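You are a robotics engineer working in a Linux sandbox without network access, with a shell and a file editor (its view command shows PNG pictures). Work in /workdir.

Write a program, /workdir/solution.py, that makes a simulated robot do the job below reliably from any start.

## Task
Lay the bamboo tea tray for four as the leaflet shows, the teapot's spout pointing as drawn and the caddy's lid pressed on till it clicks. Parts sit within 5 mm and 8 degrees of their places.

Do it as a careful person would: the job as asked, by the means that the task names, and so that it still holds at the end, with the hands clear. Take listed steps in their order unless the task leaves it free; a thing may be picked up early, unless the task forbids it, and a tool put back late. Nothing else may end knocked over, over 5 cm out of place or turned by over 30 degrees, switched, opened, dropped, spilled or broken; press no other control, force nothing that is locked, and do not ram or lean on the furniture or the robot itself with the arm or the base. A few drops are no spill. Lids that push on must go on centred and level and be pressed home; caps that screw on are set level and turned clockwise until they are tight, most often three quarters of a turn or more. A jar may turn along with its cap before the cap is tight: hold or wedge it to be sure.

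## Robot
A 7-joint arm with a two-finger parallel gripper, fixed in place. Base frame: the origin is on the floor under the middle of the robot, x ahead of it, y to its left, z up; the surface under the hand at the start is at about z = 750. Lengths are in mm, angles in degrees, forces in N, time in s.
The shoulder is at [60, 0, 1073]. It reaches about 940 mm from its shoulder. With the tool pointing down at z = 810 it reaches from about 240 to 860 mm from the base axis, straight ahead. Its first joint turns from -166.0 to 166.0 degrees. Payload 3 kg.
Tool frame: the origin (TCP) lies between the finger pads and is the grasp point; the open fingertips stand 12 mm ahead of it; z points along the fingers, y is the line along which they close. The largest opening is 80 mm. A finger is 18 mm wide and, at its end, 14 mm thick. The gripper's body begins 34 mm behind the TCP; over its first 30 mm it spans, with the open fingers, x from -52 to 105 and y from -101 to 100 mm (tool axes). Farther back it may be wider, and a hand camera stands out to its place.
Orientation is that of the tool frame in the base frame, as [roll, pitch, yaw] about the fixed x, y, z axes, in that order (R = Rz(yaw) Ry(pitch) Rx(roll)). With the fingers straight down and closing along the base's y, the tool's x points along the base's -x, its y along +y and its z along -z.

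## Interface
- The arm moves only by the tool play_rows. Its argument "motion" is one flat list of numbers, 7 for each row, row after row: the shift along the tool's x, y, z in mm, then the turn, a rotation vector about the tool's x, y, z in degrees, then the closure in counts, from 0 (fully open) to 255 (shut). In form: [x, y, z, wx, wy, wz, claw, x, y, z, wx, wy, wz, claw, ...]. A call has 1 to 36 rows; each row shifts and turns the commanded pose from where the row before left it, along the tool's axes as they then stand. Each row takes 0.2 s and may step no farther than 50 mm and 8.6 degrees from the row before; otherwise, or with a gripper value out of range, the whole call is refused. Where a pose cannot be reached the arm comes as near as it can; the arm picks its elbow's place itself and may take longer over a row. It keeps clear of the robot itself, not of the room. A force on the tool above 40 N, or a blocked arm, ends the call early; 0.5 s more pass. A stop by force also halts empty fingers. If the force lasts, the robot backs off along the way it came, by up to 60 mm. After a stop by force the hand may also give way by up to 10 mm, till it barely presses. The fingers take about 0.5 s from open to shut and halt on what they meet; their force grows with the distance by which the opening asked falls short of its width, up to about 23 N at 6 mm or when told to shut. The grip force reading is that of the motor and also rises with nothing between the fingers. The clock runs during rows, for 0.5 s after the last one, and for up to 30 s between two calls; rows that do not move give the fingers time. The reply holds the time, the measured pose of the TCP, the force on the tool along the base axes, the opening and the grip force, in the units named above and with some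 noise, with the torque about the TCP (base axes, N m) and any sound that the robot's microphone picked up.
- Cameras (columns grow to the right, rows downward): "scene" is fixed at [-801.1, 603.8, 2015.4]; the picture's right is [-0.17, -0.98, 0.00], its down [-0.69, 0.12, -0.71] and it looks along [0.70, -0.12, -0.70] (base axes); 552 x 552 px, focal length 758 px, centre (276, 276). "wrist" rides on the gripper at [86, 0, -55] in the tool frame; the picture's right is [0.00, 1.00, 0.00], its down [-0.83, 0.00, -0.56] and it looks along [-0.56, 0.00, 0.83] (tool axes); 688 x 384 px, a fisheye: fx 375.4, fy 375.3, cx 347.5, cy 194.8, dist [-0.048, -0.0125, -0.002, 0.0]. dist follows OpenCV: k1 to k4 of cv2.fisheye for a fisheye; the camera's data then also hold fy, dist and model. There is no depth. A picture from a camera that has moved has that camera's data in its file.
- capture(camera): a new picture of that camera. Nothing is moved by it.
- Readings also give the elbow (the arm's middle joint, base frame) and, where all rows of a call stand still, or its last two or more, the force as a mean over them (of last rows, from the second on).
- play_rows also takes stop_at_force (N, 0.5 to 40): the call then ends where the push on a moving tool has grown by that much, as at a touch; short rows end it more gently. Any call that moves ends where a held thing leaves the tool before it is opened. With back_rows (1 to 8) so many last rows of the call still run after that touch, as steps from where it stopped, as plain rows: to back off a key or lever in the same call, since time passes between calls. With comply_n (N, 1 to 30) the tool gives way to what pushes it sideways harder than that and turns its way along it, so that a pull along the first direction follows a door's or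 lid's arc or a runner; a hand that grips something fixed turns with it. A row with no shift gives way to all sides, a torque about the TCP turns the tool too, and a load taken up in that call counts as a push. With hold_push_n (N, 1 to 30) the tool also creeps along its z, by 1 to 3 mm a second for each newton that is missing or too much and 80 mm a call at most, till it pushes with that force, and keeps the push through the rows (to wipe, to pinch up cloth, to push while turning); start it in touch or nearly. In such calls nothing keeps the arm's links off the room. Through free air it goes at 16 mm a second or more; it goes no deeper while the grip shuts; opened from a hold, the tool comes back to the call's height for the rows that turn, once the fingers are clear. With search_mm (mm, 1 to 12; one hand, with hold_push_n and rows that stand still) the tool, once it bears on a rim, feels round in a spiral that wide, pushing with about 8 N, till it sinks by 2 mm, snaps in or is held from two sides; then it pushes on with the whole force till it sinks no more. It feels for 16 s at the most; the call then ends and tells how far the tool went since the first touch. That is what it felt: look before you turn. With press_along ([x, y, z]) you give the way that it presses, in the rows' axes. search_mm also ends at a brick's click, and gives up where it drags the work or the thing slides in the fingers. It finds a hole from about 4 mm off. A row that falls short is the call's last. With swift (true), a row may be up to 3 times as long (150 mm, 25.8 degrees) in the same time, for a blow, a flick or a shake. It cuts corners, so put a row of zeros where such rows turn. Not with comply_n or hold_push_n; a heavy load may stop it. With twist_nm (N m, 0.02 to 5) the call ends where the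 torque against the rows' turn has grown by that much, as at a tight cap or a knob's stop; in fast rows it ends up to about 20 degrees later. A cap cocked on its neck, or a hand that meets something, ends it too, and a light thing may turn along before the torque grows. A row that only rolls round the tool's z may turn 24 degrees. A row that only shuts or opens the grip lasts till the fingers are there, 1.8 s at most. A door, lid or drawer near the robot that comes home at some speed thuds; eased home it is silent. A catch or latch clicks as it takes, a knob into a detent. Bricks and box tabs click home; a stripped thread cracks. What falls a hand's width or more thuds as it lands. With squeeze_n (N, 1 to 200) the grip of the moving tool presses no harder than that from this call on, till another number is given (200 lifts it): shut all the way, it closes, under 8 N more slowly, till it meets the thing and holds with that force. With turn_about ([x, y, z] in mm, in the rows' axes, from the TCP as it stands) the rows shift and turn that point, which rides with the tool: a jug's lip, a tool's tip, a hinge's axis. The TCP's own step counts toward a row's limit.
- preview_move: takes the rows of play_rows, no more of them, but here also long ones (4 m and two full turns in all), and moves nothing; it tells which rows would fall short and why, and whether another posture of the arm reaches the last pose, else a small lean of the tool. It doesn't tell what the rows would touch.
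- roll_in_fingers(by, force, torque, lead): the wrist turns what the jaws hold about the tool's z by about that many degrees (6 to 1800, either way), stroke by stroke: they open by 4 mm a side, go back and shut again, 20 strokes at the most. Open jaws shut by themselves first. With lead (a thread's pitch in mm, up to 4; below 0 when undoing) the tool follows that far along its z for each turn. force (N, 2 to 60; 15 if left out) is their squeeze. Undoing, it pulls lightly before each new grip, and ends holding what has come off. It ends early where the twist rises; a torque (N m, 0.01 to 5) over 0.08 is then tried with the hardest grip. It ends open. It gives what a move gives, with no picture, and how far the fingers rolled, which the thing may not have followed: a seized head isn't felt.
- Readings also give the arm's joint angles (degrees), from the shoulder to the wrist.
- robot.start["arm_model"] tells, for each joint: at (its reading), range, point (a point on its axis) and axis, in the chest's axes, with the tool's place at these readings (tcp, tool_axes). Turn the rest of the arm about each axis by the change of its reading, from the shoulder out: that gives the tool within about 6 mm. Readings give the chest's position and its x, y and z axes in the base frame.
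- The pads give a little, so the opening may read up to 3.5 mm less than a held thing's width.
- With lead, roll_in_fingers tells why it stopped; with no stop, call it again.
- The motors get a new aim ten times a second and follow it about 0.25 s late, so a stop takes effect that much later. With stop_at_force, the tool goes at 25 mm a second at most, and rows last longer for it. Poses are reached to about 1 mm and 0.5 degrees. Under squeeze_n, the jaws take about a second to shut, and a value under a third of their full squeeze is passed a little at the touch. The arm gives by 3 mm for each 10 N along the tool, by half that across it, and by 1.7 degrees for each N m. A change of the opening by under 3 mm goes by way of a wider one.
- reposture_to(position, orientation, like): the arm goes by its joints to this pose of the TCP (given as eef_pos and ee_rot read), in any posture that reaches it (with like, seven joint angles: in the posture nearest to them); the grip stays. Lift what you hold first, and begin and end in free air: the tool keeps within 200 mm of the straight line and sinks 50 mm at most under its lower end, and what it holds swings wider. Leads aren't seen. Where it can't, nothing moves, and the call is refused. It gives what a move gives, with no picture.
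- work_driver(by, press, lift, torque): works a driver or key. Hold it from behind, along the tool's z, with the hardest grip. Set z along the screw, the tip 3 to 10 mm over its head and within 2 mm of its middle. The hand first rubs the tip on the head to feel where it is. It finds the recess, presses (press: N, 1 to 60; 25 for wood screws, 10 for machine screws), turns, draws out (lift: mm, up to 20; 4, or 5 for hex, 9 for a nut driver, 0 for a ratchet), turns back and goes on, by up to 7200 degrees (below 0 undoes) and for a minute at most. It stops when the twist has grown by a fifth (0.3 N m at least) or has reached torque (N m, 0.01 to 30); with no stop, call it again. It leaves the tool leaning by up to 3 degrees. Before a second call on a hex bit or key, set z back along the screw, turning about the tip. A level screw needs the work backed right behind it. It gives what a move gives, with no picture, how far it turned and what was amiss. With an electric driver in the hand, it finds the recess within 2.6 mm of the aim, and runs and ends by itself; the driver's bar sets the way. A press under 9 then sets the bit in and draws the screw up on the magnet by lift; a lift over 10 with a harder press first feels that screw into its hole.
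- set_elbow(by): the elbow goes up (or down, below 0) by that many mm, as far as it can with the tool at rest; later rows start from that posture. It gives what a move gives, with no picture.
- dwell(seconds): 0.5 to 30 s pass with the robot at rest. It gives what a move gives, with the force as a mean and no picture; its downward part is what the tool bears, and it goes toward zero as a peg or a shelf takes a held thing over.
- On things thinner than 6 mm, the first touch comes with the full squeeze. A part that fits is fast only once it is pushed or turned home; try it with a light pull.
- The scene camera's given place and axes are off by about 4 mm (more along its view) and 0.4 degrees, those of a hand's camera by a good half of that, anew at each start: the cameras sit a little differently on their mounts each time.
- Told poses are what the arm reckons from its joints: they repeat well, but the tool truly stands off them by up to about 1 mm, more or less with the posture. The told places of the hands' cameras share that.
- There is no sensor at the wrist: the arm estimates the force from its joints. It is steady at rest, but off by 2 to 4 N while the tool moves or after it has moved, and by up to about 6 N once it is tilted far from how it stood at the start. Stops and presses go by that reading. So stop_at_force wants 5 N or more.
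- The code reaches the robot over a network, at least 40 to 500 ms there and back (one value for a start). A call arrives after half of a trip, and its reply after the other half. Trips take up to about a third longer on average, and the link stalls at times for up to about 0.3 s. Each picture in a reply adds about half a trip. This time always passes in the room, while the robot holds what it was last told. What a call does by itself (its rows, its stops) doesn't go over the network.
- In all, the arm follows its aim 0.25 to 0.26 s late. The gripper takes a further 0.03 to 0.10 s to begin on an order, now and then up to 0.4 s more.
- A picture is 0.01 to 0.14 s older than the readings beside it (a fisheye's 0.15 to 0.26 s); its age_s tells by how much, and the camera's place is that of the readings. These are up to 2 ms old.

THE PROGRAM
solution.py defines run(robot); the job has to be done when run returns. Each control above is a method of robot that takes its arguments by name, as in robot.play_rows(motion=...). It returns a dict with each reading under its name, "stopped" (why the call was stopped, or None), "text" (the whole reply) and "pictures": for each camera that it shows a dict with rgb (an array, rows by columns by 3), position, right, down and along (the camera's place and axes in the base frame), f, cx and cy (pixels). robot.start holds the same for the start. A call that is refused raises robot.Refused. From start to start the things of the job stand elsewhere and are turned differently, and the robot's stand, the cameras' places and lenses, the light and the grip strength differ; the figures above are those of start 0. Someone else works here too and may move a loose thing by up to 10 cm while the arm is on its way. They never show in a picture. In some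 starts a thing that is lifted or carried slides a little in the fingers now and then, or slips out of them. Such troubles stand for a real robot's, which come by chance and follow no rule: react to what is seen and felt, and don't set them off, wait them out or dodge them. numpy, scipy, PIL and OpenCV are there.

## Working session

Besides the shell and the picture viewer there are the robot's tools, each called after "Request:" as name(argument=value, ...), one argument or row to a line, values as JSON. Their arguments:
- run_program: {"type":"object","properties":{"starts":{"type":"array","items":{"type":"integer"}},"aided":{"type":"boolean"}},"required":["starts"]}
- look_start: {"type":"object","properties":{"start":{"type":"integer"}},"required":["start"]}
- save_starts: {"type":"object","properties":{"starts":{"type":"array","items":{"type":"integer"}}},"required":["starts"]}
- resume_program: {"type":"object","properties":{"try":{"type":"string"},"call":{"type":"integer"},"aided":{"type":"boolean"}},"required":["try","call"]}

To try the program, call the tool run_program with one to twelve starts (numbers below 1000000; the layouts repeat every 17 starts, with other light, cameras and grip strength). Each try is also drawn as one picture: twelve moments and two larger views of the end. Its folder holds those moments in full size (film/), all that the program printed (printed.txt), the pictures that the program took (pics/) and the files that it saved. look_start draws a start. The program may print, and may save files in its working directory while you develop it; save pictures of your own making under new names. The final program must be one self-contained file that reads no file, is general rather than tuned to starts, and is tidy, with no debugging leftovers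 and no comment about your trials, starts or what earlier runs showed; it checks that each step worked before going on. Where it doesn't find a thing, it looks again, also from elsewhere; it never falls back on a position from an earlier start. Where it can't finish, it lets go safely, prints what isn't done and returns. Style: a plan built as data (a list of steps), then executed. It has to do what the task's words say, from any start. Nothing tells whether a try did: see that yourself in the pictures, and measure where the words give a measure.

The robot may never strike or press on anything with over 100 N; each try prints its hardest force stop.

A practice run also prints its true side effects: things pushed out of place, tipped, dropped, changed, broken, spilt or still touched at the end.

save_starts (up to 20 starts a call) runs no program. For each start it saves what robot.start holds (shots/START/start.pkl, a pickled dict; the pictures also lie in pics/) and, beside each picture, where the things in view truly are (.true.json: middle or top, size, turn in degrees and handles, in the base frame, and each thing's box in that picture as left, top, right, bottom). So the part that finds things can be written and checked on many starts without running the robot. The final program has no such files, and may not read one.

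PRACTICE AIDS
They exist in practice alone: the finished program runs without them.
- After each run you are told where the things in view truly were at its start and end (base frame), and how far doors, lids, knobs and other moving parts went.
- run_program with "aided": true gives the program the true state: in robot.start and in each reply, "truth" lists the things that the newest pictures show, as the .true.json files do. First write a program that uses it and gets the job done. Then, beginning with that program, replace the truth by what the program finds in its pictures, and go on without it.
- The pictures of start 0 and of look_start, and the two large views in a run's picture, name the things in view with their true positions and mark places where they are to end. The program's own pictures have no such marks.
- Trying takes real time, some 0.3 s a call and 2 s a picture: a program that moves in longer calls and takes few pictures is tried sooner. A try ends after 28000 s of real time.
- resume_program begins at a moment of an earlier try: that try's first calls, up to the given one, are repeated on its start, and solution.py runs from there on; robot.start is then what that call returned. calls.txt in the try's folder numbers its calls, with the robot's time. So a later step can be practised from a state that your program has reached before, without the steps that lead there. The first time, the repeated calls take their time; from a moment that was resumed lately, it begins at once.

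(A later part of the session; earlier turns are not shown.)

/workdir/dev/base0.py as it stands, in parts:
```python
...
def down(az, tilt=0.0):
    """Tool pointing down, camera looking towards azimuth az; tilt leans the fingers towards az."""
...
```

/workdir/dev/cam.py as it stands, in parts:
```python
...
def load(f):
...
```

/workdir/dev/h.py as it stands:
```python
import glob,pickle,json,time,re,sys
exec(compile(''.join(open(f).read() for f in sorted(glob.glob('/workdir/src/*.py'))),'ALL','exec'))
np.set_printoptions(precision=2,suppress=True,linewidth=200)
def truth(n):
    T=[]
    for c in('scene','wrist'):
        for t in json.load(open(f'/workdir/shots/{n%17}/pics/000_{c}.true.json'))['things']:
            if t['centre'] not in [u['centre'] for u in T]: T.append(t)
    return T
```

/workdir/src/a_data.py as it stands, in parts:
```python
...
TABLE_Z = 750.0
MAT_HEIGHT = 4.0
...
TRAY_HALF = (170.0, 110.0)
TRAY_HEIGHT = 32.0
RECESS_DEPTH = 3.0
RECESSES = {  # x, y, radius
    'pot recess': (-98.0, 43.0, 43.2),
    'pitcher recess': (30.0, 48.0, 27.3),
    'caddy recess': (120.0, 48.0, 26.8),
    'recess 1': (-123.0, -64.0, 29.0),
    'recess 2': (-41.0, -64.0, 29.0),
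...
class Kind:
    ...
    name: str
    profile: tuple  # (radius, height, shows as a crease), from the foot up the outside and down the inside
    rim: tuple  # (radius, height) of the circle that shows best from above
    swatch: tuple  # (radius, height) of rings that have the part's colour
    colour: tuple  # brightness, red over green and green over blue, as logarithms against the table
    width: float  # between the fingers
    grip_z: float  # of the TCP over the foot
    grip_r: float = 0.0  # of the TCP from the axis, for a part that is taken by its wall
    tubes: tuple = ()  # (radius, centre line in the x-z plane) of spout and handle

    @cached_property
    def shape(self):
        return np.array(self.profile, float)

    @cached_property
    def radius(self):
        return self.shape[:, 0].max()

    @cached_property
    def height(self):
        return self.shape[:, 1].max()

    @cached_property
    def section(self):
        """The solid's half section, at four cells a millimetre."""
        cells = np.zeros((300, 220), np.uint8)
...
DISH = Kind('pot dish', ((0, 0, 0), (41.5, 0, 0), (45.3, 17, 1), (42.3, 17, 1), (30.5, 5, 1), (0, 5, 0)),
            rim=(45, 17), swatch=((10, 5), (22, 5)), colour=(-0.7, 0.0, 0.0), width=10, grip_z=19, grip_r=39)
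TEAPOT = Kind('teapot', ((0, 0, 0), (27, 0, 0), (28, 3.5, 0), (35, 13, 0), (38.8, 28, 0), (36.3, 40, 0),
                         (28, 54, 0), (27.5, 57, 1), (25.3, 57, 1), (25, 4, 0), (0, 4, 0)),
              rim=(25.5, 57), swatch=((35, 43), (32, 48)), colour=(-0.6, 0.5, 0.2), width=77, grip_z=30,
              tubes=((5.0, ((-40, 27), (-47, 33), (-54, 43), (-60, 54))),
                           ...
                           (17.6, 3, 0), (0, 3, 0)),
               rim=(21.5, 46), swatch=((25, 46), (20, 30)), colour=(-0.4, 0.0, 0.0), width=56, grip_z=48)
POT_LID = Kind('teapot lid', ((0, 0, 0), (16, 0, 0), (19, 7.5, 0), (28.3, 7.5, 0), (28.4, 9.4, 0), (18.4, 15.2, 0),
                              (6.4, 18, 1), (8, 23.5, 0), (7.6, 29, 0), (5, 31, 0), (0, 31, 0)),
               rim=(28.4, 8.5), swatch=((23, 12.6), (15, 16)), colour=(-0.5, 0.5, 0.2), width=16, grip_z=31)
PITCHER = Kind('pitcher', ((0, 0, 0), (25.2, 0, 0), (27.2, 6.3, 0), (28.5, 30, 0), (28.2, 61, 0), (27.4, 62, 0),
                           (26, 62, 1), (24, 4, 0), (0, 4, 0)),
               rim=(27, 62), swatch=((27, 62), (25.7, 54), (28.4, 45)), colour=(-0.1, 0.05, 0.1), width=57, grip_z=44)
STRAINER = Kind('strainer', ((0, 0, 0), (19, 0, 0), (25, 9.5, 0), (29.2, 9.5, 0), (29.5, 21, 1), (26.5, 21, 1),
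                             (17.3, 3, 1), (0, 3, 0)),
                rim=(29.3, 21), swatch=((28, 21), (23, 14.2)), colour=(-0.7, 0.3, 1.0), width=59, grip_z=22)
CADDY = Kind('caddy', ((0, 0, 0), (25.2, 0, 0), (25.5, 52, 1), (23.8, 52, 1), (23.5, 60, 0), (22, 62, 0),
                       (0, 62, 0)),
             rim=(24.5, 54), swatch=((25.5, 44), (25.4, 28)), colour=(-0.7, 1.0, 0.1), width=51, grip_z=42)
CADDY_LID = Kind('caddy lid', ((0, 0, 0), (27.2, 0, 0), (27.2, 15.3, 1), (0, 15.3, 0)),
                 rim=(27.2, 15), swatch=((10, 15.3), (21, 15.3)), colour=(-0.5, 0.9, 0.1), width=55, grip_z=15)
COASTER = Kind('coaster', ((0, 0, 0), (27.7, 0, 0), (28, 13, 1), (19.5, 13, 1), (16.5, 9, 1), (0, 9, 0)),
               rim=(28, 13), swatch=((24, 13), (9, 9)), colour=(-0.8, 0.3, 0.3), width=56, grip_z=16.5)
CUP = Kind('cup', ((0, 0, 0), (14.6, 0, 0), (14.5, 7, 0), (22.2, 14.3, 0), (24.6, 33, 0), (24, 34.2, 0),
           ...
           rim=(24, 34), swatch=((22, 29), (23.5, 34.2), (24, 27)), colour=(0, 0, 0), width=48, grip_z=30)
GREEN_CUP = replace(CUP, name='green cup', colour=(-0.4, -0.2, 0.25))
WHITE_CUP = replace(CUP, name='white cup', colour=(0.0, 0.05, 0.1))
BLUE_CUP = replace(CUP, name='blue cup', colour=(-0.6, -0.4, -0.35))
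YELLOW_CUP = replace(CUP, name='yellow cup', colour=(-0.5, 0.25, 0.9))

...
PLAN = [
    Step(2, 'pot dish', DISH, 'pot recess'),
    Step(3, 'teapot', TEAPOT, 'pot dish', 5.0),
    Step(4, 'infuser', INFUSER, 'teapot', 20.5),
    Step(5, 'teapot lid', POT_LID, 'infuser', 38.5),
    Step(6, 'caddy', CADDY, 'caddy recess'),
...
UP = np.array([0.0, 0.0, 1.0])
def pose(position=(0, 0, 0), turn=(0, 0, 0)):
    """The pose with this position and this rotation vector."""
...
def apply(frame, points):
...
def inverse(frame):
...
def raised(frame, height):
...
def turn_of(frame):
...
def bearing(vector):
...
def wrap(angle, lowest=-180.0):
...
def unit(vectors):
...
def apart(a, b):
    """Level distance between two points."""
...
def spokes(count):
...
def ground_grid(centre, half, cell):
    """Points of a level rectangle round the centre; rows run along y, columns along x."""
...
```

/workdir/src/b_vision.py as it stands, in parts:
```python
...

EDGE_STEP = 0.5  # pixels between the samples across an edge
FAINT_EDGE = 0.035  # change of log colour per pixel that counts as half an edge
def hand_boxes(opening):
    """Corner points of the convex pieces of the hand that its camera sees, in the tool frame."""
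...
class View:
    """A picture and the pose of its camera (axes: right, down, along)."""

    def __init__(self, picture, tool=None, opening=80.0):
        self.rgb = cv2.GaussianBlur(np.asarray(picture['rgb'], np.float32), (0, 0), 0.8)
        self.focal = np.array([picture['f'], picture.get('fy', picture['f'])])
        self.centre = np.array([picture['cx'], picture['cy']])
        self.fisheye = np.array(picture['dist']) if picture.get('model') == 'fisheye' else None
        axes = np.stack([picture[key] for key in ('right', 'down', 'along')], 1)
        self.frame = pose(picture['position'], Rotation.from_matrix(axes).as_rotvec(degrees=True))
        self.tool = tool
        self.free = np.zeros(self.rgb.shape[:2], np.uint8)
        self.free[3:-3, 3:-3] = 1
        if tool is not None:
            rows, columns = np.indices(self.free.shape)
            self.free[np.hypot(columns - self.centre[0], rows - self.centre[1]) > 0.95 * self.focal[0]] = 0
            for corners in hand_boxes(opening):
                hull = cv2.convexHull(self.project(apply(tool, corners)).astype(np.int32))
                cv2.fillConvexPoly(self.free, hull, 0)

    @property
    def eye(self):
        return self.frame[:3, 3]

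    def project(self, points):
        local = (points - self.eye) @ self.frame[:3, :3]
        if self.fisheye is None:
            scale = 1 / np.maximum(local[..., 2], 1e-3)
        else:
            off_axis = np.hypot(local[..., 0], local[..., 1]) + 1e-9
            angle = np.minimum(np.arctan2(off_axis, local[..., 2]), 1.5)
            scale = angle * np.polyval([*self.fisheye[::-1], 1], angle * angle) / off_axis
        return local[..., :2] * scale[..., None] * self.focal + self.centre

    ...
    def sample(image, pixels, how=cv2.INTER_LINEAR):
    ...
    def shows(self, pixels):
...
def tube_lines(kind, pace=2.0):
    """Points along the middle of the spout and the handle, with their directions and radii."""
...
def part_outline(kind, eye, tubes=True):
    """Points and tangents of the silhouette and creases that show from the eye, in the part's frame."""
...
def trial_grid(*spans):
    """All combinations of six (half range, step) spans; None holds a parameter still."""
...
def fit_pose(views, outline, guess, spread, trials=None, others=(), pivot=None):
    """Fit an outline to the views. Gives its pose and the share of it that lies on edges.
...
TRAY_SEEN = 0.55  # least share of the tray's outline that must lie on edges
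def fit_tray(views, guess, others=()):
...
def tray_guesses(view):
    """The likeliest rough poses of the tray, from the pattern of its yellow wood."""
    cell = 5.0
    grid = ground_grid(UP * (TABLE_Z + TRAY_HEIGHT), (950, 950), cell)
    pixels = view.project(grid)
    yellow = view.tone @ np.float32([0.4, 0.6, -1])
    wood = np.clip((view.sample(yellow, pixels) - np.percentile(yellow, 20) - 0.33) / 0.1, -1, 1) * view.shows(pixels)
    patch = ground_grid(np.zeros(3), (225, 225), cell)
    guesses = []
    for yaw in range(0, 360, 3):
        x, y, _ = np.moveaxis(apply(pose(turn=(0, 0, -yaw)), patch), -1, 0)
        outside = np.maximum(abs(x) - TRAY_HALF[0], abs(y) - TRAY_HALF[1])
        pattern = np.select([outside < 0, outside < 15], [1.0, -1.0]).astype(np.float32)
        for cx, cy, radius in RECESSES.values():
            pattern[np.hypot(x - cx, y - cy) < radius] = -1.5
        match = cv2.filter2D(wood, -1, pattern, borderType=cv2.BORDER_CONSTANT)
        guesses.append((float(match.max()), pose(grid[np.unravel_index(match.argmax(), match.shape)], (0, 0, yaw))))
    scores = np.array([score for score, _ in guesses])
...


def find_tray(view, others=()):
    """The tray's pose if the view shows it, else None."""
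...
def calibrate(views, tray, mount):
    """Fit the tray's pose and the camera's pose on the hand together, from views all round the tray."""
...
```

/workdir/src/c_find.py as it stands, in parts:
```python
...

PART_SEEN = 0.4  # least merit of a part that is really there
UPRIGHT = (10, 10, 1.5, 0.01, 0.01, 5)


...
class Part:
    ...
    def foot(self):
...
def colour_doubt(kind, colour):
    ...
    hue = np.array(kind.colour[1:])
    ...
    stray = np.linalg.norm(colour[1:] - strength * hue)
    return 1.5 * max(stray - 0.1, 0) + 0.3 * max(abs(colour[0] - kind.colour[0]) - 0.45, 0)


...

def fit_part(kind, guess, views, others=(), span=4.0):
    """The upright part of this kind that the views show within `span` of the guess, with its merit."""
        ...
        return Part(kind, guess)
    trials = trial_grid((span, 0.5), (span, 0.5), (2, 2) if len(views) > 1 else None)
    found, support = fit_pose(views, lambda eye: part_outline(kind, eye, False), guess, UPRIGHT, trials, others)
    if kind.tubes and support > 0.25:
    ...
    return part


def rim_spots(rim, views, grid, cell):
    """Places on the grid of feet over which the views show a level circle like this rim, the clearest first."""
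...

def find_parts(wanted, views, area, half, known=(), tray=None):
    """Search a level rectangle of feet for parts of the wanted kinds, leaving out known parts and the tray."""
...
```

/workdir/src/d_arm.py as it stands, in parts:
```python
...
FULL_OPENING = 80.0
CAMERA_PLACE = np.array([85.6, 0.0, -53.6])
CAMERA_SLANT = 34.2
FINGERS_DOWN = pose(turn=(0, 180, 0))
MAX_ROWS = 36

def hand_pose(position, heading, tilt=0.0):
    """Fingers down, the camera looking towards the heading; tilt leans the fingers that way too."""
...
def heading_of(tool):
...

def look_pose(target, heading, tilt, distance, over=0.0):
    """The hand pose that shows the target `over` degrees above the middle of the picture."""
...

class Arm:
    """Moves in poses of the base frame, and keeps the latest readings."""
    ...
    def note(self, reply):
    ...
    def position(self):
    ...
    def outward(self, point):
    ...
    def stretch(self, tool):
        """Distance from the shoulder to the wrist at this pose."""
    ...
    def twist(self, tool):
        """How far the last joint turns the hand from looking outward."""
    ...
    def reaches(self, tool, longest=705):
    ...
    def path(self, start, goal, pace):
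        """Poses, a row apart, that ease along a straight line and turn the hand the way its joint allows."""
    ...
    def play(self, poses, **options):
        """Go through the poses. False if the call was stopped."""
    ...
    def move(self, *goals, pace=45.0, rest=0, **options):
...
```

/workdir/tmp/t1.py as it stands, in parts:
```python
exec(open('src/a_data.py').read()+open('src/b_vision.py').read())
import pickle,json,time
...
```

View /workdir/tmp/a.png

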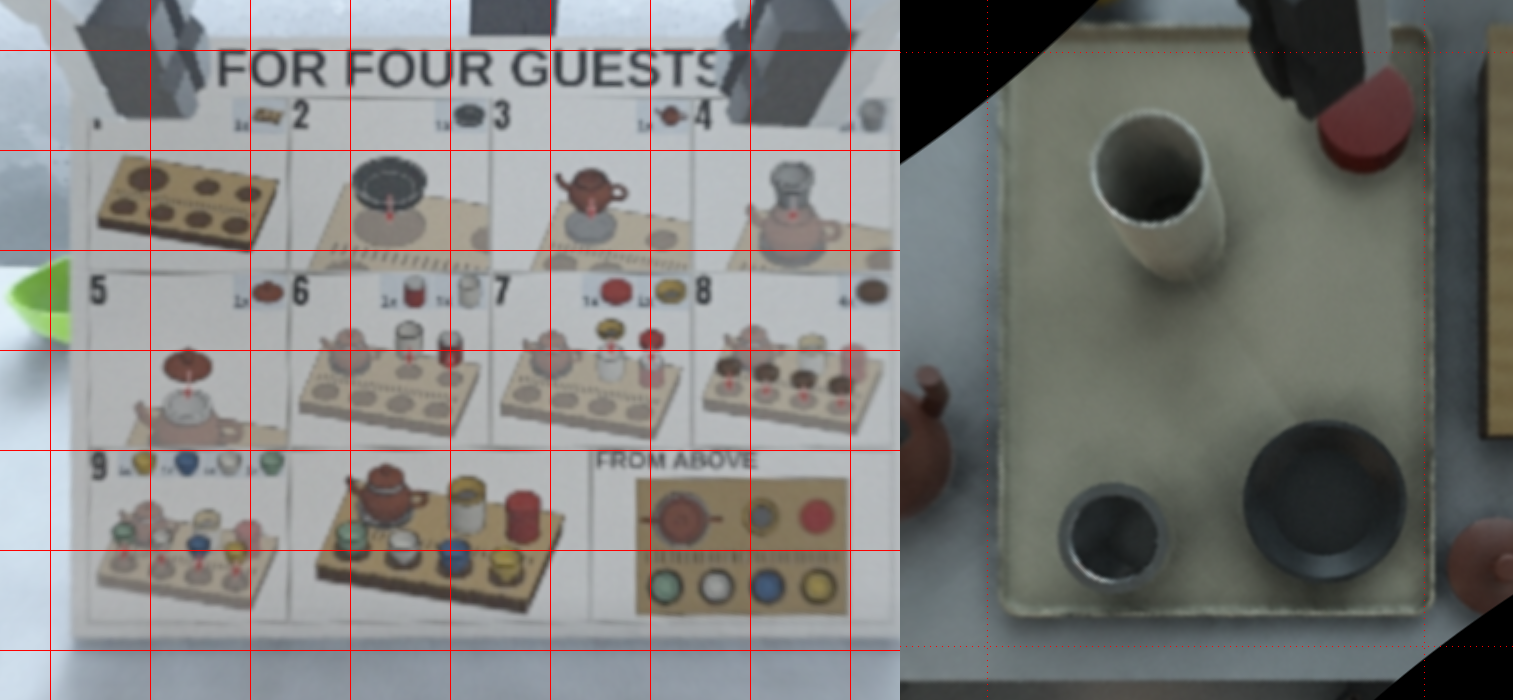

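```bash
cd /workdir; python3 - <<'E'
import re
s=open('src/a_data.py').read()
for old,new in {"(-0.7, 0.0, 0.0)":"(-0.83, 0.0, -0.01)","(-0.6, 0.5, 0.2)":"(-0.54, 0.28, 0.09)","(-0.4, 0.0, 0.0)":"(-0.46, 0.0, -0.01)","(-0.5, 0.5, 0.2)":"(-0.57, 0.31, 0.06)","(-0.1, 0.05, 0.1)":"(-0.06, 0.03, 0.05)","(-0.7, 0.3, 1.0)":"(-0.57, 0.19, 0.62)","(-0.7, 1.0, 0.1)":"(-0.89, 0.57, 0.02)","(-0.5, 0.9, 0.1)":"(-0.55, 0.62, 0.01)","(-0.8, 0.3, 0.3)":"(-0.82, 0.2, 0.15)","(-0.4, -0.2, 0.25)":"(-0.37, -0.16, 0.12)","(0.0, 0.05, 0.1)":"(-0.18, 0.01, 0.03)","(-0.6, -0.4, -0.35)":"(-0.65, -0.2, -0.26)","(-0.5, 0.25, 0.9)":"(-0.52, 0.16, 0.45)","grip_z=44":"grip_z=48","grip_z=42":"grip_z=46"}.items():
    assert old in s,old; s=s.replace(old,new)
s=s.replace("""    tubes: tuple = ()  #""","""    grip_roll: float = 0.0  # that lays the outer finger flat on such a wall
    tubes: tuple = ()  #""").replace("width=10, grip_z=19, grip_r=39)","width=12, grip_z=17.5,\n            grip_r=39, grip_roll=12)")
s=s.replace('''    @cached_property
    def section(self):''','''    @cached_property
    def tiers(self):
        """(radius, height) of the upright cylinders that together cover the part's body."""
        corners = {(r, z) for r, z, _ in self.profile}
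        return [(r, z) for r, z in corners if sum(r2 >= r and z2 >= z for r2, z2 in corners) == 1]

    @cached_property
    def section(self):''')
open('src/a_data.py','w').write(s)
s=open('src/b_vision.py').read()
s=s.replace('''    yellow = view.tone @ np.float32([0.4, 0.6, -1])
    wood = np.clip((view.sample(yellow, pixels) - np.percentile(yellow, 20) - 0.33) / 0.1, -1, 1) * view.shows(pixels)''','''    wood = np.clip((view.sample(view.yellow, pixels) - 0.33) / 0.1, -1, 1) * view.shows(pixels)''')
s=s.replace('''    @cached_property
    def slopes''','''    @cached_property
    def yellow(self):
        yellow = self.tone @ np.float32([0.4, 0.6, -1])
        return yellow - np.percentile(yellow, 20)

    @cached_property
    def slopes''')
s=s.replace("def __init__(self, picture, tool=None, opening=80.0):","def __init__(self, picture, tool, opening, mount=None):")
s=s.replace("""        self.fisheye = np.array(picture['dist']) if picture.get('model') == 'fisheye' else None
""","""        self.fisheye = np.array(picture['dist'])
""").replace("picture.get('fy', picture['f'])","picture['fy']")
a=s.index("        axes = np.stack([picture[key]");b=s.index("    @property\n    def eye")
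s=s[:a]+'''        self.tool = tool
        self.frame = tool @ (NOMINAL_MOUNT if mount is None else mount)
        self.free = np.zeros(self.rgb.shape[:2], np.uint8)
        self.free[3:-3, 3:-3] = 1
        rows, columns = np.indices(self.free.shape)
        self.free[np.hypot(columns - self.centre[0], rows - self.centre[1]) > 0.95 * self.focal[0]] = 0
        for corners in hand_boxes(opening):
            hull = cv2.convexHull(self.project(apply(tool, corners)).astype(np.int32))
            cv2.fillConvexPoly(self.free, hull, 0)

'''+s[b:]
a=s.index("        if self.fisheye is None:");b=s.index("        return local[..., :2] * scale")
s=s[:a]+'''        off_axis = np.hypot(local[..., 0], local[..., 1]) + 1e-9
        angle = np.minimum(np.arctan2(off_axis, local[..., 2]), 1.5)
        scale = angle * np.polyval([*self.fisheye[::-1], 1], angle * angle) / off_axis
'''+s[b:]
s=s.replace('EDGE_STEP = 0.5','''CAMERA_SLANT = 34.2
NOMINAL_MOUNT = pose((85.6, 0, -54.5), (0, -CAMERA_SLANT, 0)) @ pose(turn=(0, 0, 90))
EDGE_STEP = 0.5''',1).replace('"""A picture and the pose of its camera (axes: right, down, along)."""','"""A picture of the hand camera, and that camera\'s pose (axes: right, down, along)."""')
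open('src/b_vision.py','w').write(s)
s=open('src/d_arm.py').read()
s=s.replace("CAMERA_PLACE = np.array([85.6, 0.0, -53.6])\nCAMERA_SLANT = 34.2\n","")
a=s.index("def look_pose");b=s.index("class Arm")
s=s[:a]+'''def look_pose(target, heading, tilt, distance):
    """The hand pose that shows the target in the middle of what the fingers leave free of the picture."""
    tool = hand_pose((0, 0, 0), heading, tilt)
    return pose(target - apply(tool @ NOMINAL_MOUNT, distance * unit(np.array([0, -0.12, 1])))) @ tool


'''+s[b:]
s=s.rstrip('\n')+'''

    def true_up(self, goal):
        """The aim that would bring the hand to the goal, given how far it now stands off its aim."""
        return pose(np.clip(self.aim[:3, 3] - self.position, -2, 2) * (1, 1, 0)) @ goal

    def home_in(self, goal, within=0.35, tries=4):
        """Nudge the hand till it stands on the goal; friction in the joints stops it a little short."""
        for _ in range(tries):
            if apart(self.position, goal[:3, 3]) < within:
                break
            self.play([pose(0.7 * np.clip(goal[:3, 3] - self.position, -2, 2)) @ self.aim])

    def set_opening(self, opening):
        """The fingers go to this opening with the next move."""
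        self.claw = float(np.clip(255 * (1 - opening / FULL_OPENING), 0, 255))

    def fingers(self, opening):
        self.set_opening(opening)
        self.play([self.aim] * 2)

    def tidy_elbow(self):
        """Raise the elbow again when it has wandered to one side."""
        if abs(self.reply['joint angles'][2]) > 40:
            try:
                self.note(self.robot.set_elbow(by=150))
            except self.robot.Refused:
                pass


'''
open('src/d_arm.py','w').write(s)
s=open('src/c_find.py').read()
a=s.index("def rim_spots");b=s.index("def find_parts")
s=s[:a]+'''def level_edges(views, grid):
    """The edges that the views agree on in a level grid, as complex numbers at twice the angle of their normals."""
    flow, count = np.zeros(grid.shape[:2], np.complex64), np.zeros(grid.shape[:2], np.float32)
    for view in views:
        pixels = view.project(grid)
        flat = view.sample(view.tone, pixels)
        dx, dy = cv2.Scharr(flat, -1, 1, 0) / 32, cv2.Scharr(flat, -1, 0, 1) / 32
        xx, xy, yy = (dx * dx).sum(2), (dx * dy).sum(2), (dy * dy).sum(2)
        weight = view.shows(pixels) * unit(view.eye - grid)[..., 2] ** 4
        flow += weight * (xx - yy + 2j * xy) / (xx + yy + (1.5 * FAINT_EDGE) ** 2)
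        count += weight
    return flow / (count + 0.15)


def trace(flow, weight, normal):
    """How well a figure, given by the weights and normal angles of its cells, lies on edges at each place."""
    figure = weight * np.exp(2j * normal) / weight.sum()
    return sum(cv2.filter2D(part(flow).copy(), -1, part(figure).copy(), borderType=cv2.BORDER_CONSTANT)
               for part in (np.real, np.imag))


def rim_spots(rim, views, grid, cell):
    """Places on the grid of feet over which the views show a level circle like this rim, the clearest first."""
    radius, height = rim
    x, y, _ = np.moveaxis(ground_grid(0, [cell * np.ceil(radius / cell + 3)] * 2, cell), -1, 0)
    ring = np.exp(-0.5 * ((np.hypot(x, y) - radius) / 1.3) ** 2)
    score = trace(level_edges(views, grid + UP * height), ring, np.arctan2(y, x))
    peaks = (score == maximum_filter(score, 7)) & (score > 0.12)
    return grid[peaks][np.argsort(-score[peaks])]


'''+s[b:]
s=s.replace("PART_SEEN = 0.4","PART_SEEN = 0.3").replace("1.5 * max(stray - 0.1, 0)","2 * max(stray - 0.06, 0)")
s+='''# ---------------------------------------------------------------- what else stands on the table

MAT_HALF = (125.0, 170.0)
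MAT_RIM_HEIGHT = 11.0
LEAFLET_HALF_WIDTH = 210.0
LEAFLET_LENGTH = 307.0
LEAFLET_SLOPE = 60.0
LEAFLET_TRAYS = (((72, 18), (178, 18), (178, 86), (72, 86)), ((-87, 42), (17, 25), (36, 67), (-69, 80)),
                 ((-197, 216), (-121, 203), (-106, 235), (-185, 248)))  # its three drawings in full colour


def find_mats(views, area, half):
    """Poses of the rimmed mats on which the parts are laid out."""
    cell = 2.5
    grid = apply(area, ground_grid(UP * (TABLE_Z + MAT_RIM_HEIGHT - area[2, 3]), half, cell))
    flow = level_edges(views, grid)
    patch = ground_grid(0, (220, 220), cell)
    yaws, scores = np.arange(-12, 12.5, 1.0), []
    for yaw in yaws:
        x, y = np.moveaxis(abs(apply(pose(turn=(0, 0, -yaw)), patch)[..., :2]) - MAT_HALF, -1, 0)
        rim = np.exp(-0.5 * ((np.maximum(x, y) + 3) / 2.5) ** 2)
        scores.append(trace(flow, rim, np.radians(yaw + 90 * (y > x))))
    best = np.max(scores, 0)
    peaks = (best == maximum_filter(best, 161)) & (best > 0.22)
    return [pose(place, (0, 0, bearing(area[:3, 0]) + yaw))
            for place, yaw in zip(grid[peaks], yaws[np.argmax(scores, 0)[peaks]])]


def find_leaflet(views, tray):
    """The leaflet's pose (x along its lower edge, z out of its face), from the trays drawn on it."""
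    sheet = ground_grid(np.array([0, 130, 0]), (200, 120), 13).reshape(-1, 3)
    drawn = np.array([any(cv2.pointPolygonTest(np.float32(corners), (x, y), False) > 0 for corners in LEAFLET_TRAYS)
                      for x, y, _ in sheet])
    used = (sheet[:, 1] < 105) | ((sheet[:, 0] < -90) & (sheet[:, 1] > 180))
    sheet, pattern = sheet[used], drawn[used] - drawn[used].mean()

    def standing(x, y, yaw):
        return tray @ pose((x, y, -TRAY_HEIGHT), (0, 0, yaw)) @ pose(turn=(LEAFLET_SLOPE, 0, 0))

    best = np.array([0.0, 230.0, 0.0])
    for spans in (((168, 14), (98, 14), (20, 5)), ((12, 3), (12, 3), (4, 1))):
        trials = best + trial_grid(*spans)[:, :3]
        points = np.array([apply(standing(*trial), sheet) for trial in trials])
        votes, count = np.zeros((2,) + points.shape[:2])
        for view in views:
            pixels = view.project(points)
            shown = view.shows(pixels)
            votes += shown * (np.clip(view.sample(view.yellow, pixels), 0.1, 0.35) - 0.2)
            count += shown
        best = trials[(votes / (count + 0.5) @ pattern).argmax()]
    return standing(*best)


'''
open('src/c_find.py','w').write(s)
E
cat > src/e_room.py <<'E'
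# ---------------------------------------------------------------- keeping clear

PAD_CENTRE = 6.0  # ahead of the TCP


def hand_points(opening):
    """Points on those sides of the fingers and of the rest of the hand that could meet something."""
    gap = opening / 2
    fingers = [(x, side * (gap + y), z) for side in (-1, 1) for x in (-9, 0, 9)
               for y, z in ((0, 12), (7, 12), (14, 12), (15, -6), (21, -14), (27, -22))]
    body = [(x, y, z) for y in np.linspace(-101, 101, 21)
            for x, z in ((-22, -35), (0, -35), (22, -35), (-31, -62), (31, -62), (-32, -100), (32, -100))]
    body += product((-52, -38), (-30, -15, 0, 15, 30), (-38, -70))
    body += product((70, 84, 98, 110), (-18, 0, 18), (-40, -80))
    body += [58 * spoke + UP * z for spoke in spokes(12) for z in (-115, -170, -230, -290)]
    return np.array(fingers, float), np.array(body, float)


def part_points(kind):
    """Points on the underside of a part, in its own frame."""
    rings = [r * spokes(12) + UP * z for r, z, _ in kind.profile[1:kind.shape[:, 0].argmax() + 1]]
    line, _, radii = tube_lines(kind, 8.0)
    return np.vstack(rings + [line - UP * radii[:, None]])


def gap_to_block(aside, above):
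    """Distance from an upright block, given the distances from its side and its top; below 0 inside."""
    return np.hypot(np.maximum(aside, 0), np.maximum(above, 0)) + np.minimum(np.maximum(aside, above), 0)


@dataclass
class Room:
    """What is known of the things on the table."""
    tray: np.ndarray
    leaflet: np.ndarray
    mats: list = field(default_factory=list)
    loose: list = field(default_factory=list)
    laid: dict = field(default_factory=dict)

    def parts(self, but=None):
        return [part for part in (*self.loose, *self.laid.values()) if part is not but]

    def floor_at(self, point):
        """Height of the tray's top, a mat or the table, whichever lies under the point."""
        def over(frame, half):
            return (abs(apply(inverse(frame), point)[:2]) < half).all()
        if over(self.tray, TRAY_HALF):
            return self.tray[2, 3]
        return TABLE_Z + MAT_HEIGHT * any(over(mat, MAT_HALF) for mat in self.mats)

    def clearance(self, points, but=None, tray=True):
        """The least distance of the points from the leaflet, the mats' rims, the tray and the parts."""
        x, y, z = apply(inverse(self.leaflet), points).T
        gaps = [gap_to_block(np.maximum(abs(x) - LEAFLET_HALF_WIDTH, y - LEAFLET_LENGTH), z) - 4]
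        for mat in self.mats:
            local = apply(inverse(mat), points)
            gaps.append(gap_to_block(abs((abs(local[:, :2]) - MAT_HALF).max(1) + 4) - 5, 3 * local[:, 2]))
        if tray:
            local = apply(inverse(self.tray), points)
            gaps.append(gap_to_block((abs(local[:, :2]) - TRAY_HALF).max(1), local[:, 2]))
        for part in self.parts(but):
            aside = np.linalg.norm(points[:, :2] - part.middle[:2], axis=1)
            if aside.min() < 130:
                gaps += [gap_to_block(aside - r, points[:, 2] - part.foot[2] - z) for r, z in part.kind.tiers]
                line, _, radii = tube_lines(part.kind, 8.0)
                gaps += [gap_to_block(np.linalg.norm(points[:, :2] - at[:2], axis=1) - r, points[:, 2] - at[2] - r)
                         for at, r in zip(apply(part.pose, line), radii)]
        return float(np.min(gaps))

    def hand_clearance(self, tool, opening, part=None):
        """The clearance of the hand at a part that it takes or sets down."""
        fingers, body = (apply(tool, points) for points in hand_points(opening))
        on_tray = self.floor_at(tool[:3, 3]) > TABLE_Z + MAT_RIM_HEIGHT
        return min(self.clearance(fingers, part, tray=not on_tray), self.clearance(body, part),
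                   body[:, 2].min() - TABLE_Z - MAT_HEIGHT)

    def place_of(self, step):
        """The pose that the step's part is to have; the tray's x is that of the teapot with its spout to the left."""
        if step.onto in RECESSES:
            x, y, _ = RECESSES[step.onto]
            return self.tray @ pose((x, y, -RECESS_DEPTH))
        return pose(self.laid[step.onto].foot + UP * step.rise, (0, 0, bearing(self.tray[:3, 0])))


def spread_for(kind):
    """The opening with which the fingers come to a part and leave it."""
    return min(kind.width + 12, FULL_OPENING)


def grip_pose(part, heading, tilt, side=1):
    """The hand pose that holds an upright part; `side` picks the wall of one that is taken by its wall."""
    kind = part.kind
    level = hand_pose(part.foot, heading)
    dip = PAD_CENTRE * np.cos(np.radians(tilt)) + 9 * np.sin(np.radians(abs(tilt)))
    pads = apply(level, (0, side * kind.grip_r, 12 - kind.grip_z - dip))
    return hand_pose(pads, heading, tilt) @ pose(turn=(side * kind.grip_roll, 0, 0)) @ pose((0, 0, -PAD_CENTRE))


def choose_release(arm, room, kind, held, place):
    """The hand pose, and its merit, that sets a part down on its place, held as it is."""
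    options = []
    for yaw in [0] if kind.tubes else range(0, 360, 10):
        tool = place @ pose(turn=(0, 0, yaw)) @ inverse(held)
        if arm.reaches(tool):
            gap = room.hand_clearance(tool, spread_for(kind) - 4)
            options.append((min(gap, 4) * 3 + min(gap, 14) - abs(arm.twist(tool)) / 40, tool))
    return max(options, key=lambda option: option[0], default=(-np.inf, None))


def choose_grip(arm, room, part, place):
    """(heading, tilt, side) of the reachable grip that keeps best clear of other things, or None."""
    kind = part.kind
    headings = bearing(part.pose[:3, 0]) + np.array([0, 180]) if kind.tubes else np.arange(0, 360, 7.5)
    options = []
    for grip in product(headings, (10, *range(0, -50, -5)), (1, -1) if kind.grip_r else (1,)):
        tool = grip_pose(part, *grip)
        if arm.reaches(tool, 716):
            cost = abs(grip[1]) / 2.5 + abs(arm.twist(tool)) / 60 + max(arm.stretch(tool) - 700, 0) / 2
            options.append((cost, grip, tool))
    best = (-np.inf, None)
    for cost, grip, tool in sorted(options, key=lambda option: option[0]):
        if 27 - cost < best[0]:
            break
        gap = room.hand_clearance(tool, spread_for(kind), part)
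        merit = min(gap, 3) * 5 + min(gap, 12) - cost
        if merit > best[0] and choose_release(arm, room, kind, inverse(tool) @ part.pose, place)[1] is not None:
            best = (merit, grip)
    return best[1]


E
cat > src/f_job.py <<'E'
# ---------------------------------------------------------------- the job

CALIBRATION_LOOKS = ((0, -15, 340), (-85, 0, 220), (0, 8, 210), (85, 0, 220))  # turn, tilt, distance
SURVEY_SPOTS = ((-300, 110), (-470, -30), (-290, -140), (0, -170), (290, -130), (470, -20), (330, 150))
SURVEY_HALF = (660, 340)
LOOK_HEIGHT = 120.0


class Setback(Exception):
    """Something did not go as it should."""


class Job:
    def __init__(self, robot):
        self.robot = robot
        self.arm = Arm(robot)
        self.mount = NOMINAL_MOUNT
        self.room = None
        self.held = None  # a Part, with its pose in the tool frame

    # ---- looking

    def look(self):
        picture = self.robot.capture(camera='wrist')['pictures']['wrist']
        return View(picture, self.arm.tool, self.arm.opening, self.mount)

    def overview_pose(self, target, distance=330.0):
        """A reachable pose that looks at the target as nearly from above as may be."""
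        for shortfall, tilt in product(range(0, 400, 50), range(-20, 25, 5)):
            nearer = target - shortfall * unit((target - self.arm.shoulder) * (1, 1, 0))
            tool = look_pose(nearer, self.arm.outward(target), tilt, distance)
            if self.arm.stretch(tool) < 670:
                break
        return tool

    def locate_tray(self):
        arm = self.arm
        tray = find_tray(self.look())
        first = arm.outward(arm.position)
        for swing in (0, -35, 35, -70, 70, -105, 105):
            if tray is not None:
                return tray
            heading = np.clip(first + swing, -120, 120)
            arm.move(hand_pose(apply(pose(arm.shoulder, (0, 0, heading)), (430, 0, 10)), heading, -12), rest=1)
            tray = find_tray(self.look())
        raise Setback('the tray was not found')

    def survey(self):
        """Find the tray, calibrate the camera on it, then find everything round it."""
        arm = self.arm
        tray, views = self.locate_tray(), []
        middle = apply(tray, (0, -25, 0))
        for turn, tilt, distance in CALIBRATION_LOOKS:
            arm.move(look_pose(middle, arm.outward(middle) + turn, tilt, distance), rest=1)
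            views.append(self.look())
        tray, self.mount, support = calibrate(views, fit_tray(views[:1], tray)[0], NOMINAL_MOUNT)
        if support < TRAY_SEEN:
            raise Setback('the pictures of the tray do not agree')
        arm.move(self.overview_pose(middle))
        for x, y in SURVEY_SPOTS:
            arm.move(self.overview_pose(apply(tray, (x, y, -20))), rest=1)
            views.append(self.look())
        area = tray @ pose((0, 20, MAT_HEIGHT / 2 - TRAY_HEIGHT))
        self.room = Room(tray, find_leaflet(views, tray), find_mats(views, area, SURVEY_HALF),
                         find_parts([step.kind for step in PLAN], views, area, SURVEY_HALF, tray=tray))

    # ---- moving

    def travel(self, goal, rest=1):
        """Go to the goal by way of the lowest height at which hand and load pass over everything."""
        arm, room = self.arm, self.room
        points = np.vstack(hand_points(FULL_OPENING if self.held is None else arm.opening))
        if self.held is not None:
            points = np.vstack([points, apply(self.held.pose, part_points(self.held.kind))])
        tallest = max([room.tray[2, 3]] + [part.foot[2] + part.kind.height for part in room.loose])
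        for height in np.arange(min(arm.aim[2, 3], goal[2, 3]), 1120, 10):
            start, end = (raised(tool, max(height - tool[2, 3], 0)) for tool in (arm.aim, goal))
            swept = np.vstack([apply(tool, points) for tool in [start] + arm.path(start, end, 15)])
            if swept[:, 2].min() > tallest + 10 and room.clearance(swept) > 16:
                break
        stops = [start] * bool(start[2, 3] > arm.aim[2, 3]) + [end] * bool(end[2, 3] > goal[2, 3]) + [goal]
        if not arm.move(*stops, pace=45 if self.held is None else 35, rest=rest):
            raise Setback(f"the arm was stopped on its way ({arm.reply['stopped']})")

    def lower(self, goal, pace, force):
        """Go down to the goal slowly. False if something was met on the way."""
        return self.arm.move(self.arm.true_up(goal), pace=pace, stop_at_force=force)

    # ---- taking a part

    def refit(self, part, views, span):
        guess = raised(part.pose, self.room.floor_at(part.foot) - part.foot[2]) if part.foot[2] < TABLE_Z + 12 else part.pose
        found = fit_part(part.kind, guess, views, self.room.parts(part), span, rise=0.3)
        if found.merit < PART_SEEN:
            raise Setback(f'the {part.kind.name} is not where it was')
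        part.pose, part.merit = found.pose, found.merit

    def take(self, part, place):
        arm, room, kind = self.arm, self.room, part.kind
        grip = choose_grip(arm, room, part, place)
        if grip is None:
            raise Setback(f'the {kind.name} is out of reach')
        arm.set_opening(FULL_OPENING)
        self.travel(grip_pose(part, *grip) @ pose((0, 0, -LOOK_HEIGHT)))
        views = [self.look()]
        self.refit(part, views, 6)

        def aimed():
            heading = grip[0] + ((wrap(2 * (bearing(part.pose[:3, 0]) - grip[0])) / 2) if kind.tubes else 0)
            return grip_pose(part, heading, *grip[1:])

        over = kind.height - kind.grip_z + 12
        arm.move(raised(aimed(), over + 22), pace=25, rest=1)
        views.append(self.look())
        self.refit(part, views, 2)
        goal = aimed()
        arm.set_opening(spread_for(kind))
        arm.move(arm.true_up(raised(goal, over + 3)), pace=8, rest=1)
        if kind.tubes:
            self.lower(raised(goal, 24), 3, 8)
            arm.home_in(raised(goal, 24))
        if not self.lower(goal, 3, 8):
            raise Setback(f'the fingers met something at the {kind.name}')
        arm.home_in(goal, 0.6, 2)
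        arm.fingers(0)
        if not kind.width - 6 < arm.opening < kind.width + 3:
            raise Setback(f'the fingers shut on {arm.opening:.0f} mm, not on the {kind.name}')
        held = inverse(arm.tool) @ part.pose
        held[1, 3] = (inverse(goal) @ part.pose)[1, 3]
        self.held = Part(kind, held)
        room.loose.remove(part)
        arm.move(raised(arm.aim, 15), pace=5)

    # ---- setting it down

    def see_held(self):
        """Measure how the part lies in the fingers."""
        view, held = self.look(), self.held
        kind = held.kind
        spread = (1.5, 0.5, 1.5, 4 if kind.grip_r else 0.5, 2, 2 if kind.grip_r or kind.tubes else 0.01)
        found, held.merit = fit_pose([view], lambda eye: part_outline(kind, eye), view.tool @ held.pose, spread,
                                     trial_grid((3, 0.5), (1, 0.5), (3, 0.5), (12, 1.5) if kind.grip_r else None, (4, 2)),
                                     pivot=view.tool @ pose(UP * PAD_CENTRE))
        if held.merit > PART_SEEN:
            held.pose = inverse(view.tool) @ found

    def set_down(self, step, place):
        arm, room, kind = self.arm, self.room, step.kind
        goal = choose_release(arm, room, kind, self.held.pose, place)[1]
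        depth = RECESS_DEPTH if step.onto in RECESSES else room.laid[step.onto].kind.height - step.rise
        self.travel(raised(goal, depth + 18))
        self.see_held()
        hanging = goal @ self.held.pose
        if not kind.tubes:
            place = pose(place[:3, 3], (0, 0, bearing(hanging[:3, 0])))
        goal = place @ inverse(self.held.pose)
        arm.move(arm.true_up(raised(goal, depth + 4)), pace=5)
        arm.home_in(raised(goal, depth + 4))
        if depth > 15:
            self.lower(raised(goal, 10), 3, 8)
        self.lower(raised(goal, -2), 1, 6)
        self.short = arm.position[2] - goal[2, 3]
        arm.fingers(spread_for(kind) - (0 if kind.tubes else 4))
        self.held = None
        arm.move(raised(arm.aim, kind.height - kind.grip_z + 17), pace=6)
        part = room.laid[step.part] = Part(kind, place)
        if step.press:
            self.press(part)
        arm.move(raised(arm.aim, 25))
        arm.set_opening(FULL_OPENING)
        arm.move(hand_pose(part.foot + UP * (kind.height + LOOK_HEIGHT), heading_of(goal)), rest=1)
        found = fit_part(kind, place, [self.look()], room.parts(part), 6, rise=0.3)
        part.pose, part.merit = found.pose, found.merit

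    def press(self, part):
        arm = self.arm
        top = hand_pose(part.foot + UP * (part.kind.height + 12), heading_of(arm.aim))
        arm.move(raised(top, 20))
        arm.fingers(20)
        self.lower(raised(top, -2), 1, 6)
        for k in range(5):
            arm.move(raised(arm.aim, -2), pace=1, rest=2)

    def lay(self, step):
        place = self.room.place_of(step)
        part = min((part for part in self.room.loose if part.kind is step.kind), key=lambda part: apart(part.foot, place[:3, 3]))
        self.arm.tidy_elbow()
        self.take(part, place)
        self.set_down(step, place)


def run(robot):
    job = Job(robot)
    job.survey()
    for step in PLAN:
        job.lay(step)
E
python3 - <<'E'
s=open('/workdir/src/c_find.py').read()
s=s.replace("others=(), span=4.0):","others=(), span=4.0, rise=1.5):").replace("UPRIGHT = (10, 10, 1.5, 0.01, 0.01, 5)\n","").replace("UPRIGHT","spread").replace("""(2, 2) if len(views) > 1 else None)
""","""(2, 2) if rise > 1 else None)
    spread = (10, 10, rise, 0.01, 0.01, 5)
""")
open('/workdir/src/c_find.py','w').write(s)
E
cat > dev/tail.py <<'E'


# ======== DEV
import pickle, traceback, time
np.set_printoptions(precision=1, suppress=True, linewidth=200)
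_out = open('log.txt', 'w'); _looks = []; _fits = []; _n = [0]
def L(*a): print(*a, file=_out, flush=True)
def P(T): return f'{T[:3, 3]}{turn_of(T)}'
class _Spy:
    def __init__(s, r): s._r = r; s.start = r.start; s.Refused = r.Refused
    def __getattr__(s, name):
        def call(**kw):
            rep = getattr(s._r, name)(**kw); _n[0] += 1
            if name == 'capture':
                _looks.append(dict(pic=dict(rep['pictures']['wrist'], rgb=None), truth=rep.get('truth'), call=_n[0]))
            else:
                extra = [l for l in rep['text'].split('\n') if l.split(':')[0] not in ('clock', 'eef_pos', 'ee_rot', 'contact_force', 'wrist_torque', 'opening', 'grip_force', 'joint angles', 'elbow', "joints allow a turn about the tool's z of", 'chest position', 'chest axes', 'stops so far')]
                L(f"    #{_n[0]} {name[:4]} n{len(kw.get('motion', [])) // 7} t{rep.get('clock')} p{rep.get('eef_pos')} F{rep.get('contact_force')} o{rep.get('opening')} g{rep.get('grip_force')} J{np.round(rep.get('joint angles', [])).astype(int)}", ' '.join(extra).replace('(the readings are from after the stop); the commanded pose is now the measured one', '[reset]'))
            return rep
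        return call
_look = Job.look
def look(s):
    v = _look(s); v.id = len(_looks) - 1; _looks[-1].update(tool=v.tool, opening=s.arm.opening, mount=s.mount); return v
Job.look = look
def _wrap(name, before=None, after=None):
    f = getattr(Job, name)
    def g(s, *a, **k):
        b = before(s, *a) if before else None
        try: r = f(s, *a, **k)
        except Setback as e: L('  SETBACK in', name, e); raise
        if after: after(s, b, *a)
        return r
    setattr(Job, name, g)
def _rec(tag, kind, guess, found, ids, others=()): _fits.append((tag, kind.name, guess, found, ids, [(p.kind.name, p.pose.copy()) for p in others]))
_fit_part = fit_part
def fit_part(kind, guess, views, others=(), *a, **k):
    r = _fit_part(kind, guess, views, others, *a, **k)
    if a or k:
        L(f'  fit {kind.name} v{[v.id for v in views]} merit {r.merit:.2f} at {r.foot} d{r.foot - guess[:3, 3]} {turn_of(inverse(guess) @ r.pose)}'); _rec('fit', kind, guess, r.pose, [v.id for v in views], others)
    return r
_choose_grip = choose_grip
def choose_grip(arm, room, part, *a):
    g = _choose_grip(arm, room, part, *a)
    if g: T = grip_pose(part, *g); L(f'  grip {np.array(g)} gap {room.hand_clearance(T, spread_for(part.kind), part):.1f} stretch {arm.stretch(T):.0f} twist {arm.twist(T):.0f}')
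    return g
def _held(s, b, *a):
    L(f'  held v{len(_looks) - 1} merit {s.held.merit:.2f} foot d{s.held.foot - b[:3, 3]} turn {turn_of(s.held.pose @ inverse(b))} o{s.arm.opening}'); _rec('held', s.held.kind, s.arm.tool @ b, s.arm.tool @ s.held.pose, [len(_looks) - 1])
_wrap('see_held', lambda s, *a: s.held.pose.copy(), _held)
_wrap('lay', lambda s, step: L('STEP', step.part, 'call', _n[0], 'cpu', round(time.process_time())))
_wrap('set_down', None, lambda s, b, *a: L('  short', round(getattr(s, 'short', 0), 1)))
_wrap('survey', None, lambda s, b: L('tray', P(s.room.tray), 'mount', P(inverse(NOMINAL_MOUNT) @ s.mount), 'leaf', P(inverse(s.room.tray) @ s.room.leaflet), 'mats', [P(inverse(s.room.tray) @ m) for m in s.room.mats], len(s.room.loose), min((round(p.merit, 2), p.kind.name) for p in s.room.loose)))
_run = run
def run(robot):
    try: _run(_Spy(robot))
    except Exception: L(traceback.format_exc()); print('CRASH')
    pickle.dump((_looks, _fits), open('dev.pkl', 'wb'))
E
cat > tmp/t2.py <<'E'
exec(open('dev/h.py').read())
class FR:
    start=pickle.load(open('shots/0/start.pkl','rb'))
arm=Arm(FR)
for f in sorted(glob.glob('runs/00[45]*/log.pkl')):
    n=int(re.search(r'start(\d+)',f)[1]);L=pickle.load(open(f,'rb'));T=truth(n)
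    V=[View(p,t,o) for _,p,t,o in L]
    if n==12: continue
    tray,m2,sup=calibrate(V[:4],find_tray(V[0]),NOMINAL_MOUNT)
    V=[View(p,t,o,m2) for _,p,t,o in L];t=time.time();area=tray@pose((0,20,-30))
    room=Room(tray,find_leaflet(V,tray),find_mats(V,area,SURVEY_HALF),find_parts([s.kind for s in PLAN],V,area,SURVEY_HALF,tray=tray))
    f=lambda T:(*(inverse(tray)@T)[:2,3].round().tolist(),round(bearing((inverse(tray)@T)[:3,0])))
    print(n,sup,f(room.leaflet),[f(m) for m in room.mats],len(room.loose),min(p.merit for p in room.loose),time.time()-t);t=time.time();o=[]
    for st in PLAN:
        pl=room.place_of(st);p=[p for p in room.loose if p.kind is st.kind][0];g=choose_grip(arm,room,p,pl);G=grip_pose(p,*g);gap=room.hand_clearance(G,spread_for(p.kind),p)
        room.loose.remove(p);R=choose_release(arm,room,p.kind,inverse(G)@p.pose,pl)[1]
        o.append(f'{st.part[:8]} {arm.twist(G):.0f},{g[1]},g{gap:.0f}>{arm.twist(R):.0f},g{room.hand_clearance(R,spread_for(p.kind)-4):.0f}');room.laid[st.part]=Part(p.kind,pl)
    print('  ',' | '.join(o),round(time.time()-t))
E
python3 tmp/t2.py
```

```text
1 0.8318786528490075 (-14.0, 182.0, -12) [(558.0, -110.0, 0), (312.0, -78.0, -1), (-325.0, -67.0, 0), (-60.0, 48.0, 1), (-310.0, 268.0, -1)] 16 0.41364530391535526 7.89231014251709
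   pot dish -18,0,g17>4,g40 | teapot 54,0,g4>80,g6 | infuser 2,0,g50>0,g4 | teapot l 2,0,g43>-2,g11 | caddy 20,10,g14>4,g58 | pitcher 0,0,g35>-24,g14 | caddy li 106,-20,g3>2,g7 | strainer 167,-15,g22>4,g6 | coaster  4,0,g42>1,g17 | coaster  -65,0,g3>19,g10 | coaster  4,0,g24>-35,g17 | coaster  -26,0,g16>-31,g14 | green cu -13,0,g16>3,g14 | white cu -1,0,g36>19,g14 | blue cup -3,0,g30>-17,g14 | yellow c -33,0,g16>-16,g14 5
10 0.8531984905563319 (76.0, 213.0, -1) [(568.0, -77.0, 0), (-317.0, -45.0, 1), (320.0, -40.0, 0), (63.0, 50.0, -3)] 16 0.48832377427681584 8.014829635620117
   pot dish -9,0,g16>3,g37 | teapot 74,0,g41>67,g6 | infuser 2,0,g44>-3,g4 | teapot l 3,0,g34>-1,g11 | caddy -1,0,g41>2,g53 | pitcher 155,-15,g70>27,g15 | caddy li 94,-40,g4>2,g6 | strainer -3,0,g20>5,g6 | coaster  -3,0,g22>-1,g19 | coaster  -1,0,g13>3,g10 | coaster  0,0,g18>-47,g16 | coaster  1,0,g17>32,g14 | green cu 11,0,g21>-3,g14 | white cu -33,0,g13>-2,g14 | blue cup 1,0,g27>8,g14 | yellow c 159,-15,g11>-1,g14 5
11 0.8479706497895458 (53.0, 216.0, 4) [(-565.0, -77.0, 0), (565.0, -77.0, 0), (-318.0, -42.0, 0), (320.0, -40.0, 0), (-73.0, 45.0, 2)] 16 0.46182591136709833 8.413043975830078
   pot dish -6,0,g12>4,g29 | teapot 51,0,g23>81,g6 | infuser 2,0,g64>3,g4 | teapot l -5,0,g14>3,g11 | caddy -3,0,g51>-3,g45 | pitcher 3,0,g43>-27,g22 | caddy li -21,0,g18>2,g6 | strainer -63,0,g15>0,g5 | coaster  3,-10,g17>-27,g15 | coaster  3,-15,g38>141,g15 | coaster  -49,0,g17>-24,g14 | coaster  35,0,g16>-26,g15 | green cu -1,10,g27>-3,g14 | white cu -89,0,g18>24,g14 | blue cup -1,0,g32>-17,g14 | yellow c 2,0,g24>-1,g14 4
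13 0.7937614906493285 (87.0, 219.0, 9) [(-318.0, -43.0, 0), (320.0, -40.0, 0), (52.0, 48.0, 6)] 16 0.3724303514916672 8.007156372070312
   pot dish 18,0,g15>3,g28 | teapot 45,-20,g11>69,g6 | infuser 1,0,g59>2,g4 | teapot l 21,0,g12>2,g11 | caddy 0,0,g48>-1,g44 | pitcher 2,0,g69>28,g22 | caddy li 176,-40,g5>-1,g6 | strainer 177,-40,g17>-5,g6 | coaster  2,0,g30>0,g18 | coaster  -78,0,g15>1,g8 | coaster  -0,0,g33>-43,g14 | coaster  -40,0,g12>36,g17 | green cu -3,0,g29>3,g14 | white cu -44,0,g20>8,g14 | blue cup -3,0,g40>12,g14 | yellow c 4,0,g16>19,g14 4
2 0.8176358066780283 (-3.0, 191.0, -1) [(-565.0, -85.0, 1), (568.0, -75.0, 0), (-318.0, -50.0, 0), (320.0, -48.0, 0), (-73.0, 28.0, 1)] 16 0.38443630369905674 8.033556938171387
   pot dish -18,0,g15>-2,g28 | teapot 41,0,g38>65,g6 | infuser 2,0,g76>-5,g4 | teapot l 4,0,g13>0,g11 | caddy -1,0,g45>-5,g41 | pitcher 169,-30,g44>35,g15 | caddy li -26,0,g18>-5,g6 | strainer 154,-15,g16>3,g6 | coaster  -65,0,g17>-6,g18 | coaster  -16,0,g14>-4,g8 | coaster  -3,-10,g15>116,g14 | coaster  -2,0,g19>35,g17 | green cu -2,0,g62>-3,g14 | white cu -35,0,g13>1,g14 | blue cup -3,0,g29>9,g14 | yellow c -1,0,g21>20,g14 4
6 0.8622155650635358 (-17.0, 202.0, 7) [(-565.0, -80.0, 0), (568.0, -77.0, 0), (-318.0, -45.0, 1), (320.0, -40.0, 0), (68.0, 58.0, 0)] 16 0.45361642371409916 8.41199278831482Traceback (most recent call last):
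  File "/workdir/tmp/t2.py", line 15, in <module>
    pl=room.place_of(st);p=[p for p in room.loose if p.kind is st.kind][0];g=choose_grip(arm,room,p,pl);G=grip_pose(p,*g);gap=room.hand_clearance(G,spread_for(p.kind),p)
                                                                                                          ~~~~~~~~~^^^^^^
TypeError: Value after * must be an iterable, not NoneType
```

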